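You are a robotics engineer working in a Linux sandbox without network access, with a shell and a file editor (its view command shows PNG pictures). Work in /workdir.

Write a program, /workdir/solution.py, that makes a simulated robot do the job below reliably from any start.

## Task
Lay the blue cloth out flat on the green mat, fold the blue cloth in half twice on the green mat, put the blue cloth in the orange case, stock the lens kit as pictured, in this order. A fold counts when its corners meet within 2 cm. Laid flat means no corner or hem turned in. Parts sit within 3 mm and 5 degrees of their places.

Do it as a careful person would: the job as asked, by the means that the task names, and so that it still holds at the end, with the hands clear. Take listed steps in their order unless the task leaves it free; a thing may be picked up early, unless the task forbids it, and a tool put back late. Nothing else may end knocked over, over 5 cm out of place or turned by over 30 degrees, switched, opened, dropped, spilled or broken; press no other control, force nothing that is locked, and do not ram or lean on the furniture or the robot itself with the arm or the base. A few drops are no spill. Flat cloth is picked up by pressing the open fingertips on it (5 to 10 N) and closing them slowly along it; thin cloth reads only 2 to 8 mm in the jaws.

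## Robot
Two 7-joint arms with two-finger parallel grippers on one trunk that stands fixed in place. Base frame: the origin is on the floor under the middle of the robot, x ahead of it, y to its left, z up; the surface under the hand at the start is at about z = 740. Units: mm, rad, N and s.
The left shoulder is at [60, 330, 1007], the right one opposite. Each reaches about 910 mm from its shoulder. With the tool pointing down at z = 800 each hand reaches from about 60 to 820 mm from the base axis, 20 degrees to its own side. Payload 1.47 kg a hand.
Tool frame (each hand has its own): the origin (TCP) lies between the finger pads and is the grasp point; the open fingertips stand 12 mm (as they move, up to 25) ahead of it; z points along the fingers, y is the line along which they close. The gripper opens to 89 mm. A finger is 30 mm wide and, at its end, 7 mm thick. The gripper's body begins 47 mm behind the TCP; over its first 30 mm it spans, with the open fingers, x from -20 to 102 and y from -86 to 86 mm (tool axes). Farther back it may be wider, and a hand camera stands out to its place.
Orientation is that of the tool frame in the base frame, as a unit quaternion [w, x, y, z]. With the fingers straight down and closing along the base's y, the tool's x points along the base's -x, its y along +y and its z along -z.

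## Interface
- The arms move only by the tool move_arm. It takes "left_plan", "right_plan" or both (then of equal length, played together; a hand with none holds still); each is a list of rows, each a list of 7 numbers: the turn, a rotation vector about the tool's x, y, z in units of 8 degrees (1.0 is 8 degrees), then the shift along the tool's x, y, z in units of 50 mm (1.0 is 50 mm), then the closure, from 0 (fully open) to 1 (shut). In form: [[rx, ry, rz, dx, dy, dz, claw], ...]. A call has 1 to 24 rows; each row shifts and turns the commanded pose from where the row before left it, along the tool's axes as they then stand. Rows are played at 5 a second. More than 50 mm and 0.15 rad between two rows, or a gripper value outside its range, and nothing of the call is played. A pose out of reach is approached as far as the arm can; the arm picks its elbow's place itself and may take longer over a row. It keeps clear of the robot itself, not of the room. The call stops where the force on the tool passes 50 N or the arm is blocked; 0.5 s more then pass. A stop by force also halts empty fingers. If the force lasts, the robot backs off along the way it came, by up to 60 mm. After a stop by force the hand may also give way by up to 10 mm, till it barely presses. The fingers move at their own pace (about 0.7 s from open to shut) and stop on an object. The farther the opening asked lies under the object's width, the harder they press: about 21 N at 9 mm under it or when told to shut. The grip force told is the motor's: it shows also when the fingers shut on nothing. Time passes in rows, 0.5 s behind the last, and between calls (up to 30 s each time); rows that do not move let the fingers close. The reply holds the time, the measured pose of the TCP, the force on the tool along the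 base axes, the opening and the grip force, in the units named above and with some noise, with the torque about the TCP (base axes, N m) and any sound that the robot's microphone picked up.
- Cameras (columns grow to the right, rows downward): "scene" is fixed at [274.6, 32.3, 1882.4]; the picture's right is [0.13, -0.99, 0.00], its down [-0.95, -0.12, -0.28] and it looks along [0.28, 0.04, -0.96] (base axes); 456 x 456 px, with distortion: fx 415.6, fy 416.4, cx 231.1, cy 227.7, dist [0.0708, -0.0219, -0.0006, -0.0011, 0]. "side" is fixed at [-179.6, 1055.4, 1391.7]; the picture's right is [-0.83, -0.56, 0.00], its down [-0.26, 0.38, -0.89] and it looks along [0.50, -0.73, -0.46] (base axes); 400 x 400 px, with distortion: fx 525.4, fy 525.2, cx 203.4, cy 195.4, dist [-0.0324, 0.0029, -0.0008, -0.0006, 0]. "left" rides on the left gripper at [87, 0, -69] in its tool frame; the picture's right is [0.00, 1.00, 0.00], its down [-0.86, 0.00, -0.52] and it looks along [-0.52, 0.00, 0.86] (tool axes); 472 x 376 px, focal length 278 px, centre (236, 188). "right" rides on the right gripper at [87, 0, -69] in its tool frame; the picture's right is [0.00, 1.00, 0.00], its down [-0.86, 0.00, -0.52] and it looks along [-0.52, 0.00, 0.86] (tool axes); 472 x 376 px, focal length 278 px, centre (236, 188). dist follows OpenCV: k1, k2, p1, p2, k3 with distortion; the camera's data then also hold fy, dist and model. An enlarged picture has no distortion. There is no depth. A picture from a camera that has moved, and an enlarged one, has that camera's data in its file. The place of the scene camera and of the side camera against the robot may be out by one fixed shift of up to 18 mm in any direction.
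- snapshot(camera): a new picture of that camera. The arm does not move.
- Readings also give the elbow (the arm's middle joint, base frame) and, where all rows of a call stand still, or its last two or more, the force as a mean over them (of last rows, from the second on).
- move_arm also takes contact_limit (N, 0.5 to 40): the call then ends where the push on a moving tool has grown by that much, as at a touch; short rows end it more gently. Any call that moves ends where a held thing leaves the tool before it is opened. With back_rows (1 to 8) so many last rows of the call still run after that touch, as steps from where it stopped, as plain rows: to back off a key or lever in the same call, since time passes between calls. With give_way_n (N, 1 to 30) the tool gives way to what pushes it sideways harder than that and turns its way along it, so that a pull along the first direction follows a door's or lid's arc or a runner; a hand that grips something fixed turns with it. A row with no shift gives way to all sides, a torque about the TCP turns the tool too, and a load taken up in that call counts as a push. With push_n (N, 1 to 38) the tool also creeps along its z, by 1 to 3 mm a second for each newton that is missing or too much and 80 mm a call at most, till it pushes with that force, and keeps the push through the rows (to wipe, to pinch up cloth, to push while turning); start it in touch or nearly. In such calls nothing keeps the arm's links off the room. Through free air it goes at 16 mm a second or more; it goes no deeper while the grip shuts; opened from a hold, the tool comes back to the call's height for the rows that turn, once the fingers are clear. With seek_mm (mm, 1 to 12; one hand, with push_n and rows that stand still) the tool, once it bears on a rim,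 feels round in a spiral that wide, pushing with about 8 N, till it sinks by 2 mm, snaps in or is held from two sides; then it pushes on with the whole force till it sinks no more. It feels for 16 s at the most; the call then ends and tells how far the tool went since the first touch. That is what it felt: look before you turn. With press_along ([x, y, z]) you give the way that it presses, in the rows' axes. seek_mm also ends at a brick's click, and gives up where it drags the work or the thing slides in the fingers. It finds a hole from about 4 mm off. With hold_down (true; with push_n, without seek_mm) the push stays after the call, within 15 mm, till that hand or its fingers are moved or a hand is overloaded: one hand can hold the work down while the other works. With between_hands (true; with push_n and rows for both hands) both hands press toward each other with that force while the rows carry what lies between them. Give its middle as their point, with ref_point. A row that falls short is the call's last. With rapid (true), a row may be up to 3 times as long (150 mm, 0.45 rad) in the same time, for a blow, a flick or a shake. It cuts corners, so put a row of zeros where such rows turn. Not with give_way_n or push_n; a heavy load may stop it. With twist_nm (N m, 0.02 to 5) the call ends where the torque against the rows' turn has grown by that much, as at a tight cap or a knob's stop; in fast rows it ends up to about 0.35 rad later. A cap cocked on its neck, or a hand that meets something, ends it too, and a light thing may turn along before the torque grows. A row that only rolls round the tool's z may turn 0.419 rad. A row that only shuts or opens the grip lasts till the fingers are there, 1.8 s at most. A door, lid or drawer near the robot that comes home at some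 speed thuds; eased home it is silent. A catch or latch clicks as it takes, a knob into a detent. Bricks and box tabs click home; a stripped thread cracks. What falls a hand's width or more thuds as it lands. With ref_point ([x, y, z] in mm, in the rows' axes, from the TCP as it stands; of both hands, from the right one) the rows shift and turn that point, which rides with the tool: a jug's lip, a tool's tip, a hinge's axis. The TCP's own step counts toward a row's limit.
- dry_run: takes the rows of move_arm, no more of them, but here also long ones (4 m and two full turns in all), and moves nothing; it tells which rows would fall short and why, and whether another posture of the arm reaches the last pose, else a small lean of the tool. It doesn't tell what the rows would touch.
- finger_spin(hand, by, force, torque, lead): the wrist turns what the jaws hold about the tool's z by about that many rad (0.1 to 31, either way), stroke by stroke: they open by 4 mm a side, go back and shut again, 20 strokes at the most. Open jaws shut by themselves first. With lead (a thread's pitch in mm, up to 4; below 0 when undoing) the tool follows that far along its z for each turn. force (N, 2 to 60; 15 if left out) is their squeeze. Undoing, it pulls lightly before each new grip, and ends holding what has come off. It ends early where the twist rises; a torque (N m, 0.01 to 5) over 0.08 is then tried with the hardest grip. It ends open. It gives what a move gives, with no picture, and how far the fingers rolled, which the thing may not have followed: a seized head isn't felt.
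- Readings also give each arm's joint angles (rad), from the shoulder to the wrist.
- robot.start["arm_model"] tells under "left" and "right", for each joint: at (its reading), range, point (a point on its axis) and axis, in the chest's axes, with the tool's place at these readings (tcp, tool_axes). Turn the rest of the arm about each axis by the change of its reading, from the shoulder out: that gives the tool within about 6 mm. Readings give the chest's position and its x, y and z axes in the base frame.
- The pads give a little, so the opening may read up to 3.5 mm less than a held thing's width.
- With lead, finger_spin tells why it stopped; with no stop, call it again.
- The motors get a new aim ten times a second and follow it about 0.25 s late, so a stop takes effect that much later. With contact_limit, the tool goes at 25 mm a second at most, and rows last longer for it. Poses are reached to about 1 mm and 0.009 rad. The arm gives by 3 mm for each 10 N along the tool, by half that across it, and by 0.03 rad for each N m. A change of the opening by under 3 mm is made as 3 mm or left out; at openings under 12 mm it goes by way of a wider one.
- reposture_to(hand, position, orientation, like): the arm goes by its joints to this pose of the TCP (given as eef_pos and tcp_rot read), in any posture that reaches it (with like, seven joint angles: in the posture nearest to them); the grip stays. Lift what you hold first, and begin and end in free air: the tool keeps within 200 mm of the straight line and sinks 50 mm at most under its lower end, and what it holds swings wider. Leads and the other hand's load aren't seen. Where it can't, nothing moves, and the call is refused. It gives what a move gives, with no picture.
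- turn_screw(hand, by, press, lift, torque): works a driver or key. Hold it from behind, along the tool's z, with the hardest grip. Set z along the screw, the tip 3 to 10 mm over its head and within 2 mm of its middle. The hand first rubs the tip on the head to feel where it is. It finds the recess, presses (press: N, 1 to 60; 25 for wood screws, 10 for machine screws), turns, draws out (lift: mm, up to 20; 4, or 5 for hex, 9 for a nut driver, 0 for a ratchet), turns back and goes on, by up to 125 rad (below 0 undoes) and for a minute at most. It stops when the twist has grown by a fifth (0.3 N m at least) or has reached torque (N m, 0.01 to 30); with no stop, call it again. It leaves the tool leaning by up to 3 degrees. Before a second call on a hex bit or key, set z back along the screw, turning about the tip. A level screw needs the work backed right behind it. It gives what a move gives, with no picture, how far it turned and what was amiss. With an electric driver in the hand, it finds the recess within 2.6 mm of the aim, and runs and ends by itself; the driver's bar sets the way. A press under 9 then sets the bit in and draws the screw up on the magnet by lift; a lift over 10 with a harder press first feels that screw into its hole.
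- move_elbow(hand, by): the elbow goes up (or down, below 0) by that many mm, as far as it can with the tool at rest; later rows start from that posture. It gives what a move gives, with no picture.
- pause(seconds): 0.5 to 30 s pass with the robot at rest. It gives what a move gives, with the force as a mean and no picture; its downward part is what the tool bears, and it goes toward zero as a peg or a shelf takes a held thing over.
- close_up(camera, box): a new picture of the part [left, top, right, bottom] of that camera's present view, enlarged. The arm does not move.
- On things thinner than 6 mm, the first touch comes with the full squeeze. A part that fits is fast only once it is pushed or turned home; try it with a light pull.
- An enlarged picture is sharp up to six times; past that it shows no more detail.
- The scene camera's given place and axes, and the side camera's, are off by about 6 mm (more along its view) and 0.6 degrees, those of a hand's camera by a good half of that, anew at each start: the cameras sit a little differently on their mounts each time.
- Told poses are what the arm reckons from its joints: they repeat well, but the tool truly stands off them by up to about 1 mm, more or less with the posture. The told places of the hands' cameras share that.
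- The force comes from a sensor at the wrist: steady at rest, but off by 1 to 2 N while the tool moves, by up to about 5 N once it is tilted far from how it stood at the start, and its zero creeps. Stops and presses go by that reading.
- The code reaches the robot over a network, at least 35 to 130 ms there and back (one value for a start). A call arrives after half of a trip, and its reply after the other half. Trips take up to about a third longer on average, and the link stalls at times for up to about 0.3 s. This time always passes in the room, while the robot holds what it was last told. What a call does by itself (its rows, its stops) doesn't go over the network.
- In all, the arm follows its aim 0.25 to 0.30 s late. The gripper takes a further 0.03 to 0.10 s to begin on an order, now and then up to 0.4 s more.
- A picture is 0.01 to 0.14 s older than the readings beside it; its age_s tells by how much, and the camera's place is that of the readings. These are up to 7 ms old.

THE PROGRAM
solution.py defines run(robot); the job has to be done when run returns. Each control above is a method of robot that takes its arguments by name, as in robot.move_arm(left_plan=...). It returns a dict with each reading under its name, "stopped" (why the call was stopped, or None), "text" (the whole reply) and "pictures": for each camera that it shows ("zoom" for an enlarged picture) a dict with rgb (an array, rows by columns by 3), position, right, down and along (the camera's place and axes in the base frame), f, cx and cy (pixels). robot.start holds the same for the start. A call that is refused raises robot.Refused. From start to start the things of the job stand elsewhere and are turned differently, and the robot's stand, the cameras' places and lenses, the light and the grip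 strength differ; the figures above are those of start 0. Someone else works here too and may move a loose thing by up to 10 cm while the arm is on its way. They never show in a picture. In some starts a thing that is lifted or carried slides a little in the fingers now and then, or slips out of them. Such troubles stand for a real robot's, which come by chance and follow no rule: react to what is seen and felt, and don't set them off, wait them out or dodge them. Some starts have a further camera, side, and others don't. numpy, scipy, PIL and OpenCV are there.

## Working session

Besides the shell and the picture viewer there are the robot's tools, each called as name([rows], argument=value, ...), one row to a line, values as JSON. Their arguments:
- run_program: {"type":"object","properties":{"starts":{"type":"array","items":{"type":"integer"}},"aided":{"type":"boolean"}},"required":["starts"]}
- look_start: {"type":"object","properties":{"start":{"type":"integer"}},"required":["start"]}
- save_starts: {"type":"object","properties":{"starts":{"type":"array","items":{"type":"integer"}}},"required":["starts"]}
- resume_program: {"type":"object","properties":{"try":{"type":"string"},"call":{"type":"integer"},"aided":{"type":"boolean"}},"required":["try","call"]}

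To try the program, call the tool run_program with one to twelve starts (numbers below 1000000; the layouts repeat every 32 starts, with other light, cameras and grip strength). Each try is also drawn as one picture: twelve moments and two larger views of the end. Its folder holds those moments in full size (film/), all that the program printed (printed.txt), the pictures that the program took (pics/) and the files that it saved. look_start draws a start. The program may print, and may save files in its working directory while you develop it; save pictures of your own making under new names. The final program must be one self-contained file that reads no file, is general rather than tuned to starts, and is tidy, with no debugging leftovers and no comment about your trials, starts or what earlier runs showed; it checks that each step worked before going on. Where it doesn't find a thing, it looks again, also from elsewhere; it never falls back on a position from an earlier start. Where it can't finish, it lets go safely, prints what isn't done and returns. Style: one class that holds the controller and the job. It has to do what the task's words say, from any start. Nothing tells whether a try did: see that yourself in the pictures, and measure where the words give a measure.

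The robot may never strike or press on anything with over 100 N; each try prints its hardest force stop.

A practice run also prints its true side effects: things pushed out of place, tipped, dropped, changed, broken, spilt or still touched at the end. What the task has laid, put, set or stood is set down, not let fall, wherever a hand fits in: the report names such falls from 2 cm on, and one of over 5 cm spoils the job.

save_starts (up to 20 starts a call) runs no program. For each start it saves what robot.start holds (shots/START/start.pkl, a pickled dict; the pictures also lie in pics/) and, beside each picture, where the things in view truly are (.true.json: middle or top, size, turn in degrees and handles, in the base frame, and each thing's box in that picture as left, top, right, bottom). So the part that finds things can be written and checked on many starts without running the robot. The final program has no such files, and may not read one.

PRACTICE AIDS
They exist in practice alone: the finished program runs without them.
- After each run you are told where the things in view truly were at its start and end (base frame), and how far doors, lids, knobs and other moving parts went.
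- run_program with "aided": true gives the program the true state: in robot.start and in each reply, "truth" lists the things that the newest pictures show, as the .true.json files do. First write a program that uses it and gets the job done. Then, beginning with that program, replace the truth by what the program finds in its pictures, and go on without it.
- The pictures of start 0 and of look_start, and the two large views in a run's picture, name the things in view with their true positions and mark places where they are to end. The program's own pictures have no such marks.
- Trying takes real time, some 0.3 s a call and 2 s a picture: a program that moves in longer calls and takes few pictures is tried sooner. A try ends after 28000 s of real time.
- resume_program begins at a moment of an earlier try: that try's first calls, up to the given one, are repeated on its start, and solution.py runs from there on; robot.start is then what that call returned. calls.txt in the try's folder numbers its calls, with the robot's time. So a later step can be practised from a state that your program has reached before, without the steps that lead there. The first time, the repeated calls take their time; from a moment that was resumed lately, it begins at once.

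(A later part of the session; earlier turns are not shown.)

```bash
cd /workdir; cat tools/dev.py tools/mk.sh exp.py tools/exp_full.py tools/exp_drop.py tools/t_fall.py tools/exp_kit.py; cat tools/lib.py
```

```text
# ---- development harness
import time as _time
np.set_printoptions(precision=1,suppress=True,linewidth=220)
def _rect(c,size,yaw): return Frame(np.array(c[:2],float),yaw).corners(size[0]/2,size[1]/2)
class Dev(Job):
    def __init__(s,robot):
        super().__init__(robot); s.f=open('log.txt','w'); s.T={}; s.n=0; s.shots=0; s.t0=_time.time(); s.upd(robot.start)
        if 'left_eef_pos' not in s.state: s.act('pause',seconds=.5)
        for h in HANDS:
            if s.width(h)<12: s.opening[h]=0
            elif s.width(h)<85: s.opening[h]=s.width(h)
    def upd(s,r):
        for x in r.get('truth',[]) or []: s.T[x['name']]=x
    def log(s,*a): print(*a,file=s.f,flush=True)
    def act(s,control,**k):
        r=super().act(control,**k); s.n+=1; s.upd(r)
        import sys; fr=sys._getframe(1); names=[]
        while fr and len(names)<9:
            if fr.f_code.co_name not in('<lambda>','play','travel','act','run','<module>','<listcomp>','<dictcomp>') and 'self' in fr.f_locals and isinstance(fr.f_locals['self'],Job): names.append(fr.f_code.co_name)
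            fr=fr.f_back
        if control=='pause': pass
        elif 'left_eef_pos' in r:
            hs=[h for h in HANDS if h+'_plan' in k or k.get('hand')==h]
            s.log(s.n,'t%.0f'%r['time'],'<'.join(names[:3]),*['%s%s F%s w%.1f q%s'%(h[0].upper(),np.round(np.r_[tip_of(s.pose(h))-[0,0,740],s.pose(h)[3:]]).astype(int).tolist(),np.round(r[h+'_contact_force']).astype(int).tolist(),r[h+'_width'],np.round(r[h+'_joint angles'],1)[[0,1,2,4,6]].tolist()) for h in hs],(r['stopped'] or '')[:100],*__import__('re').findall(r'[^\n.]*short[^\n]{0,140}',r['text'])[:1])
        else:
            c=[x for x in r.get('truth',[]) or [] if x['name']=='blue cloth']
            s.log(s.n,control,*([np.array(c[0]['own_corners']).astype(int).tolist(),c[0]['lies_open'],c[0]['top_z']] if c else []))
        return r
    def sink(s,part,yaw,tilt):
        t=s.T[part.name]; g=s.pose('right')[:3]+13*s.axes('right')[:,2]; c=s.T['lens kit case']; F=Frame(g[:2],yaw)
        s.log('## inhand',part.name,F.local(t['centre']),'z %.1f'%(t['foot_top_z'][0]+part.grip_height-g[2]),'tilt',t['tilt'],'hole err',F.local(s.hole(part))-F.local(Frame(np.array(c['centre'][:2]),c['yaw']).at(HOLE_ROW,part.hole)))
        n=s.n
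        try: super().sink(part,yaw,tilt)
        finally: s.taps.append((s.n-n)//2); s.log('## taps',(s.n-n)//2)
    taps=[]
    story=[]
    def tell(s,t): s.log('## TELL',t); s.story.append('!')
    def note(s,*a):
        if isinstance(a[0],str): s.story.append('%s%d'%(a[0][0],a[1])+''.join('/%.0f'%x for x in a[2:]))
        s.log('## note',*[round(x,1) if isinstance(x,float) else x for x in a])
    def look_at_cloth(s):
        if s.state['time']>getattr(s,'limit',1e9): raise TimeoutError
        cl=super().look_at_cloth(); t=s.T.get('blue cloth')
        if t:
            g=tgaps(s); b=cl.box(); s.last=(t['lies_open'],g)
            s.log('## LOOK open %.2f gaps'%t['lies_open'],g,'sides',sides(cl),'gap %.0f'%gaps(border(b,30),cl.outline).max(),'area %.2f'%(cl.area/9e4),[k for k in (1,2) if cl.is_folded(k)],'top',t['top_z']-740)
            s.story.append('%d'%(t['lies_open']*100) if g[1]>45 else '[%d]'%g[1] if g[-1]>70 else '[[%d]]'%g[-1])
            if g[1]<45:
                F=cl.frame(s.SLANT); C=np.array(t['own_corners']); s.log('## corners',np.round(np.c_[F.local(C),C[:,2]-740]).astype(int).tolist(),F,'case',s.compartment().local(F.centre))
            if g[1]<45: s.keep('fold',cl=cl.outline,truth=dict(t),pics=s.zoomed(cl) if g[-1]<70 else None)
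        return cl
    def rel(s,F):
        r=rel(s,F); s.story.append(r)
        if getattr(s,'pics',0): side(s)
        return r
    def zoomed(s,cl):
        if not getattr(s,'zooms',0): return None
        out=[]; c=np.array(s.T['blue cloth']['own_corners']).mean(0); mid=cl.box().mean(0); hand='left' if mid[1]>max(s.case.centre[1]+110,-150) else 'right'
        def grab(box): p=s.shoot(hand,box); out.append(dict({k:p[k] for k in ('rgb','position','right','down','along','f','cx','cy')},cam=s.cameras[hand]))
        def box(point,h,half):
            lens=s.robot.start['pictures'][hand]; half=np.array(half); size=np.array(lens['rgb'].shape[1::-1])
            ray=(([*point,TABLE+h]-s.pose(hand)[:3])@s.axes(hand)-CAMERA_IN_TOOL)@CAMERA_AXES; m=np.clip(size/2+lens['f']*ray[:2]/ray[2],half,size-half); return [*(m-half),*(m+half)]
        try:
            o=unit(c[:2]-mid); s.opening[hand]=89; yaw=nearest(bearing(-o),azimuth(hand,c))
            s.travel({hand:s.way_to(hand,camera_pose(mid+30*o,260,yaw,24))},45); grab(box(mid,6,(130,104))); grab(box(c[:2]-15*o,6,(50,40)))
            s.travel({hand:s.way_to(hand,camera_pose(c[:2]+60*o,190,yaw,35))},45); grab(box(c[:2]-15*o,6,(60,48)))
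        except Exception as e: s.log('## zoom',repr(e))
        return out
    kept=[]
    def keep(s,name,**k):
        import pickle; s.kept.append((name,s.n,k)); pickle.dump(s.kept,open('kept.pkl','wb'))
    def save(s,name,im): s.shots+=1; cv2.imwrite('v%02d_%d_%s.jpg'%(s.shots,s.n,name),im)
    def show(s,cl,name):
        im=cl.plan.rgb[:,:,::-1].copy(); im=np.clip(im*(150/max(np.percentile(im,90),1)),0,255).astype(np.uint8)
        P=lambda p:tuple(int(round(v)) for v in cl.plan.pixels(p))
        if 'blue cloth' in s.T:
            for t in s.T['blue cloth']['own_corners']: cv2.circle(im,P(t),6,(255,255,255),1)
        if s.work: cv2.polylines(im,[np.array([P(p) for p in s.work.corners(150,150)])],True,(90,90,90),1)
        H,W=im.shape[:2]; im=np.ascontiguousarray(im.transpose(1,0,2)[::-1,::-1])
        if 'blue cloth' in s.T: cv2.putText(im,'%.2f'%s.T['blue cloth']['lies_open'],(5,W-10),cv2.FONT_HERSHEY_SIMPLEX,1,(255,255,255),2)
        s.save(name,im)
    def true_layout(s):
        T=s.T; m=T['green mat']; M=_rect(m['top'],m['size'],m['yaw']); c=T['lens kit case']; s.case=Frame(np.array(c['centre'][:2]),c['yaw'])
        s.front,s.right_edge,s.left_edge=M[:,0].min(),M[:,1].min(),M[:,1].max()
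        l=T.get('leaflet',{'centre':[m['top'][0]+205,m['top'][1]-200],'size':[420,193],'yaw':-90})
        s.obstacles=np.vstack([border(_rect(l['centre'],l['size'],l['yaw']),30),border(s.case.corners(*CASE_HALF),20)])
        s.parts={p:np.array(T[p.name]['centre'][:2]) for p in PARTS if p.name in T}
        s.work=s.choose_work_place(); s.brink=s.choose_brink(); s.log('work',s.work,s.brink)
_dev=[]
_init=Cloth.__init__
def _traced(self,*a,**k):
    _init(self,*a,**k)
    if _dev:
        import sys; _dev[0].show(self,sys._getframe(2).f_code.co_name[:12])
Cloth.__init__=_traced
def dev(robot):
    j=Dev(robot); _dev.append(j); return j
def resumed(robot):
    j=dev(robot); j.cameras={h:(np.zeros(6),np.array([92.,120,95])) for h in HANDS}; j.act('snapshot',camera='scene'); j.true_layout()
    for h in HANDS: robot.start.setdefault('pictures',{}).setdefault(h,j.act('snapshot',camera=h)['pictures'][h])
    return j

def _story(name,letter):
    old=getattr(Job,name)
    def new(s,*a,**k):
        if hasattr(s,'story'): s.story.append(letter); s.log('## '+name)
        return old(s,*a,**k)
    setattr(Job,name,new)
for _n,_l in dict(draw_out='D',lay_away='A',lay_toward='T',drag='g',stretch='x',widen='W',fold_once='F',fold_again='G',put_in_case='C',take_easy_posture='e',stand='m',seat='s').items(): _story(_n,_l)
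def guarded(j,f):
    try: f()
    except Exception as e:
        import traceback; j.log(traceback.format_exc()); j.story.append(repr(e))
    print(' '.join(j.story),'%.0fs'%(_time.time()-j.t0))
def verdict(j):
    j.park(*HANDS); j.act('snapshot',camera='scene'); c=j.T['lens kit case']; C=Frame(np.array(c['centre'][:2]),c['yaw'])
    R=[(np.round(C.local(j.T[p.name]['centre'])-[HOLE_ROW,p.hole]).astype(int).tolist(),int(j.T[p.name]['foot_top_z'][0]-740),j.T[p.name]['tilt']) for p in PARTS if p.name in j.T]; j.log('## parts',R)
    j.story.append('ok%d/%d gap%d t%d'%(sum(np.hypot(*a)<3.1 and z<7 and t<5 for a,z,t in R),len(R),tgaps(j)[-1],j.state['time']))

_hang=Job.hang
def _hang2(s,st):
    r=_hang(s,st)
    if getattr(s,'peek',0): s.act('snapshot',camera='scene')
    return r
Job.hang=_hang2
#!/bin/bash
cd /workdir; cat src/[a-y]_*.py tools/dev.py tools/lib.py ${1:-exp.py} > solution.py; python3 -c "import ast;ast.parse(open('solution.py').read())"
def run(robot):
    j=dev(robot); j.zooms=1; j.peek=1; j.limit=520
    def f(): j.prepare(); j.limit=j.state['time']+450; j.pack_cloth(); j.story.append('gap%d t%d'%(tgaps(j)[-1],j.state['time']))
    guarded(j,f)
def run(robot):
    j=dev(robot); j.zooms=1; j.limit=900
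    def f(): j.run(); verdict(j)
    guarded(j,f)
import pickle
def run(robot):
    j=dev(robot); out=[]; D={}
    def grab(name,box=None):
        p=dict(j.shoot('right',box)); p['truth']={k:dict(v) for k,v in j.T.items()}; p['cam']=j.cameras['right']; D[name]=p
    try:
        for h in HANDS: j.take_easy_posture(h)
        j.calibrate('right'); j.act('snapshot',camera='scene'); j.overview('right',-200); j.true_layout(); rng=np.random.default_rng(int(j.case.centre.sum()*7))
        for k,part in enumerate(PARTS):
            try:
                j.pick(part,0); p=j.pose('right'); to=j.case.centre; u=unit(to-j.parts[part]); L=dist(to,j.parts[part])
                f=rng.uniform(.15,.9); n=int(L/30)+1; rows=[]
                for i in range(n+3):
                    if i>=f*n-1: j.opening['right']=2*part.radius+8
                    rows.append(j.row('right',shift=j.axes('right').T@[*(u*L/n*(i<n)),0]))
                j.play({'right':rows}); j.act('pause',seconds=2); j.overview('right',-230); grab(part.name+'_far'); t=j.T[part.name]
                j.log('## drop',part.name,'aim',j.parts[part]+u*L*f,t['centre'],'in case',j.case.local(t['centre']),'tilt',t['tilt'],t['foot_top_z'],t['size'],t['yaw'])
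                out.append((t['tilt'],int(t['foot_top_z'][0]-740),int(dist(j.parts[part]+u*L*f,t['centre']))))
                if t['centre'][2]<700: continue
                q=np.array(t['centre'][:2])
                for y in (-50,50):
                    j.move(right=j.way_to('right',j.reaching('right',q,130,azimuth('right',q)+y),150)); grab(part.name+'_%d'%y)
            except Trouble as e: out.append(repr(e)[:40]); j.release(part)
    except Exception as e:
        import traceback; j.log(traceback.format_exc()); out.append(repr(e))
    pickle.dump({'pics':D},open('data.pkl','wb'))
    print(str(out).replace("'","").replace(' ',''),'%.0f'%(_time.time()-j.t0))
exec(open('/workdir/tools/maps.py').read()); exec(open('/workdir/src/c_kit.py').read())
def pic(f):
    J=json.load(open(f.replace('.png','.json'))); J['rgb']=cv2.imread(f)[...,::-1].copy()
    for k in('position','right','down','along'): J[k]=np.array(J[k])
    return J
import time
for f,k,c in (('095_start44/pics/058_right',4,(475,-233)),('095_start44/pics/062_right',4,(475,-233)),('095_start43/pics/075_right',4,(436,-137)),('095_start43/pics/079_right',4,(436,-137)),('095_start43/pics/082_right',4,(436,-137)),('094_start23/pics/048_right',2,(419,-330))):
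    p=pic('runs/%s.png'%f); v=View(p,green=find_green(p)); t=time.time()
    print(f,c,[(part.name[:8],np.round(F.centre).tolist(),F.angle,round(s,2),round(find_part(v,part,(560,-200),(200,300))[1],2)) for part in PARTS for F,s in [find_fallen(v,part,(560,-200),(200,300))]],round(time.time()-t,1))
def run(robot):
    j=dev(robot); out=[]
    def err(p): return '%.1f'%dist(j.parts[p],j.T[p.name]['centre']) if p.name in j.T else '?'
    try:
        for h in HANDS: j.take_easy_posture(h)
        for h in HANDS: j.calibrate(h)
        cloth=j.survey(); m=j.T['green mat']; M=_rect(m['top'],m['size'],m['yaw'])
        out.append(['%.0f'%v for v in (j.front-M[:,0].min(),j.right_edge-M[:,1].min(),j.left_edge-M[:,1].max())]); out.append([err(p) for p in PARTS])
        j.work=j.choose_work_place(); j.brink=j.choose_brink(); j.log(j.work,j.brink,j.cameras)
        im=np.full((640,1400,3),255,np.uint8); P=lambda p:np.round(np.stack([700-np.asarray(p)[...,1],900-np.asarray(p)[...,0]],-1)).astype(np.int32)
        cv2.polylines(im,[P(j.mat(0)),P(j.work.corners(150,150)),P(cloth.outline)],True,(0,150,0),3)
        for p in P(j.obstacles): cv2.circle(im,tuple(map(int,p)),4,(0,0,255),-1)
        j.save('map',im)
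        j.make_room(cloth); j.log('## room made')
        j.stock(); j.act('snapshot',camera='scene')
        c=j.T['lens kit case']; C=Frame(np.array(c['centre'][:2]),c['yaw'])
        out.append(j.taps); j.log([(np.round(C.local(j.T[p.name]['centre'])-[HOLE_ROW,p.hole]).astype(int).tolist(),int(j.T[p.name]['foot_top_z'][0]-740),j.T[p.name]['tilt']) for p in PARTS if p.name in j.T])
    except Exception as e:
        import traceback; j.log(traceback.format_exc()); out.append(repr(e))
    print(str(out).replace("'","").replace(' ',''),'%.0f'%(_time.time()-j.t0))
def tgaps(j):
    C=np.array(j.T['blue cloth']['own_corners']); return sorted(int(np.linalg.norm(C[a]-C[b])) for a in range(4) for b in range(a))
def sides(cl): b=cl.box(); return np.round([dist(b[0],b[1]),dist(b[1],b[2])]).tolist()
def side(j): j.act('close_up',camera='side',box=getattr(j,"sb",[20,110,220,310]))
def cl_loc(j,name,F):
    j.act('snapshot',camera='scene'); C=np.array(j.T['blue cloth']['own_corners']); L=np.c_[F.local(C),C[:,2]-740]
    j.log('##',name,np.round(L-[*L.mean(0)[:2],0]).astype(int).tolist(),'mean',L.mean(0)[:2].round(),'max',tgaps(j)[-1],'top',j.T['blue cloth']['top_z']-740); return tgaps(j)[-1]
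def dry_path(j,hand,poses):
    p,ax=j.pose(hand)[:3],j.axes(hand); rows=[]
    for P in poses:
        new=tool_axes(*P[3:]); rows.append(j.row(hand,Rotation.from_matrix(ax.T@new).as_rotvec(),ax.T@(P[:3]-p))); p,ax=P[:3],new
    return j.robot.dry_run(**{hand+'_plan':rows})
def slide_test(j,tilt,depth,stations,way,hand='right',pics=False,lean=0):
    cloth=j.look_at_cloth(); piece=cloth.frame(j.spine_side); j.park('left')
    j.move(right=j.way_to(hand,tip_pose(piece.at(30,0),130,piece.angle+90,tilt))); below=j.cloth_below(hand)
    spine=piece.at(below.edge(piece,0,FAR,0),np.mean([below.edge(piece,1,sign,30) for sign in (1,-1)]))
    g=[cl_loc(j,'before',piece)]; j.scoop(hand,spine,-piece.ahead,depth,tilt); g.append(cl_loc(j,'scooped',piece))
    if pics: side(j)
    for a,s,h,*r in stations:
        j.move(step=15,right=tip_pose(way.at(a,s),h,way.angle+90,tilt,*r)); g.append(cl_loc(j,'at %d'%a,way))
        if pics: side(j)
    j.slip_off(hand); j.put_cloth_down(); g.append(cl_loc(j,'free',way)); j.story.append(str(g))
    if pics: side(j)
    j.cloth_place=way.at(a-50,s); j.spine_side=way.angle
def rel(j,F):
    j.act('snapshot',camera='scene'); L=F.local(np.array(j.T['blue cloth']['own_corners']))
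    return '(%d,%d|%d)'%(*np.round((L[1]+L[2]-L[0]-L[3])/2),tgaps(j)[-1])
def slide_rel(j,tilt,depth,moves,hand='right'):
    cloth=j.look_at_cloth(); piece=cloth.frame(j.spine_side); j.park('left')
    j.move(right=j.way_to(hand,tip_pose(piece.at(30,0),130,piece.angle+90,tilt))); below=j.cloth_below(hand)
    spine=piece.at(below.edge(piece,0,FAR,0),np.mean([below.edge(piece,1,sign,30) for sign in (1,-1)]))
    g=[rel(j,piece)]; j.scoop(hand,spine,-piece.ahead,depth,tilt); g.append('s'+rel(j,piece)); p=spine-depth*piece.ahead; F=Frame(p,-90)
    for legs in moves:
        j.move(step=15,right=[tip_pose(F.at(a,s),h,t,tilt) for a,s,h,t in legs]); g.append(rel(j,Frame(p,legs[-1][3]-90)))
    j.slip_off(hand); j.put_cloth_down(); g.append('f'+rel(j,F)); j.log('## RES',tilt,depth,*g)
    j.cloth_place=F.at(legs[-1][0]-50,legs[-1][1]); j.spine_side=-90
def corner_carry(j,dest,side_,L=None,pics=True):
    B=j.brink; j.clamp_overhang(side_); g=[cl_loc(j,'clamped',B)]; P=Frame(B.at(1,side_),0); d=np.array([1,-1])/2**.5
    def R(F,u,h,t,r=33): return tip_pose(F.at(*(u*d)),h,F.angle-90,t,r)
    j.move(step=15,right=[R(P,0,25,0),R(P,40,100,20),R(P,110,180,35,20),R(P,150,240,40,15)]); g.append(cl_loc(j,'hang',B)); side(j)
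    j.move(step=25,right=R(dest,185,240,40,15)); side(j)
    j.move(step=15,right=[R(dest,185,195,40,15),R(dest,130,160,35,22)]); side(j)
    j.move(step=15,right=[R(dest,60,95,20,30),R(dest,15,35,5),R(dest,0,12,0)]); g.append(cl_loc(j,'laid',B)); side(j)
    j.slip_off('right'); j.put_cloth_down(); g.append(cl_loc(j,'free',B)); side(j); j.story.append(str(g)); j.cloth_place=dest.at(70,-70); j.look_at_cloth()
def tow(start,angle,h0,pts,L=114):
    out=[]; p=np.array([*start,h0],float)
    for q in pts:
        q=np.array(q,float); n=int(np.linalg.norm(q-p)/14)+1; d=(q-p)/n; leg=[]
        for i in range(n):
            p=p+d; angle+=np.degrees(d[:2]@heading(angle+90)/L); leg.append((p[:2],p[2],angle))
        out.append(leg)
    return out
def tow_rel(j,tilt,depth,pts,hand='right',L=114,pics=False):
    cloth=j.look_at_cloth(); piece=cloth.frame(j.spine_side); j.park('left')
    j.move(right=j.way_to(hand,tip_pose(piece.at(30,0),130,piece.angle+90,tilt))); below=j.cloth_below(hand)
    spine=piece.at(below.edge(piece,0,FAR,0),np.mean([below.edge(piece,1,sign,30) for sign in (1,-1)]))
    g=[rel(j,piece)]; j.scoop(hand,spine,-piece.ahead,depth,tilt); g.append('s'+rel(j,piece)); p=spine-depth*piece.ahead
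    for leg in tow(p,piece.angle,25,pts,L):
        j.move(step=16,right=[tip_pose(q,h,a+90,tilt) for q,h,a in leg]); F=Frame(leg[-1][0],leg[-1][2]); g.append('%d'%F.angle+rel(j,F)+'%d'%F.local(np.array(j.T['blue cloth']['own_corners']).mean(0))[1])
        if pics: side(j)
    j.slip_off(hand); j.put_cloth_down(); g.append('f'+rel(j,F)); j.log('## RES',tilt,depth,*g)
    if pics: side(j)
    j.cloth_place=F.at(-50,0); j.spine_side=F.angle
```

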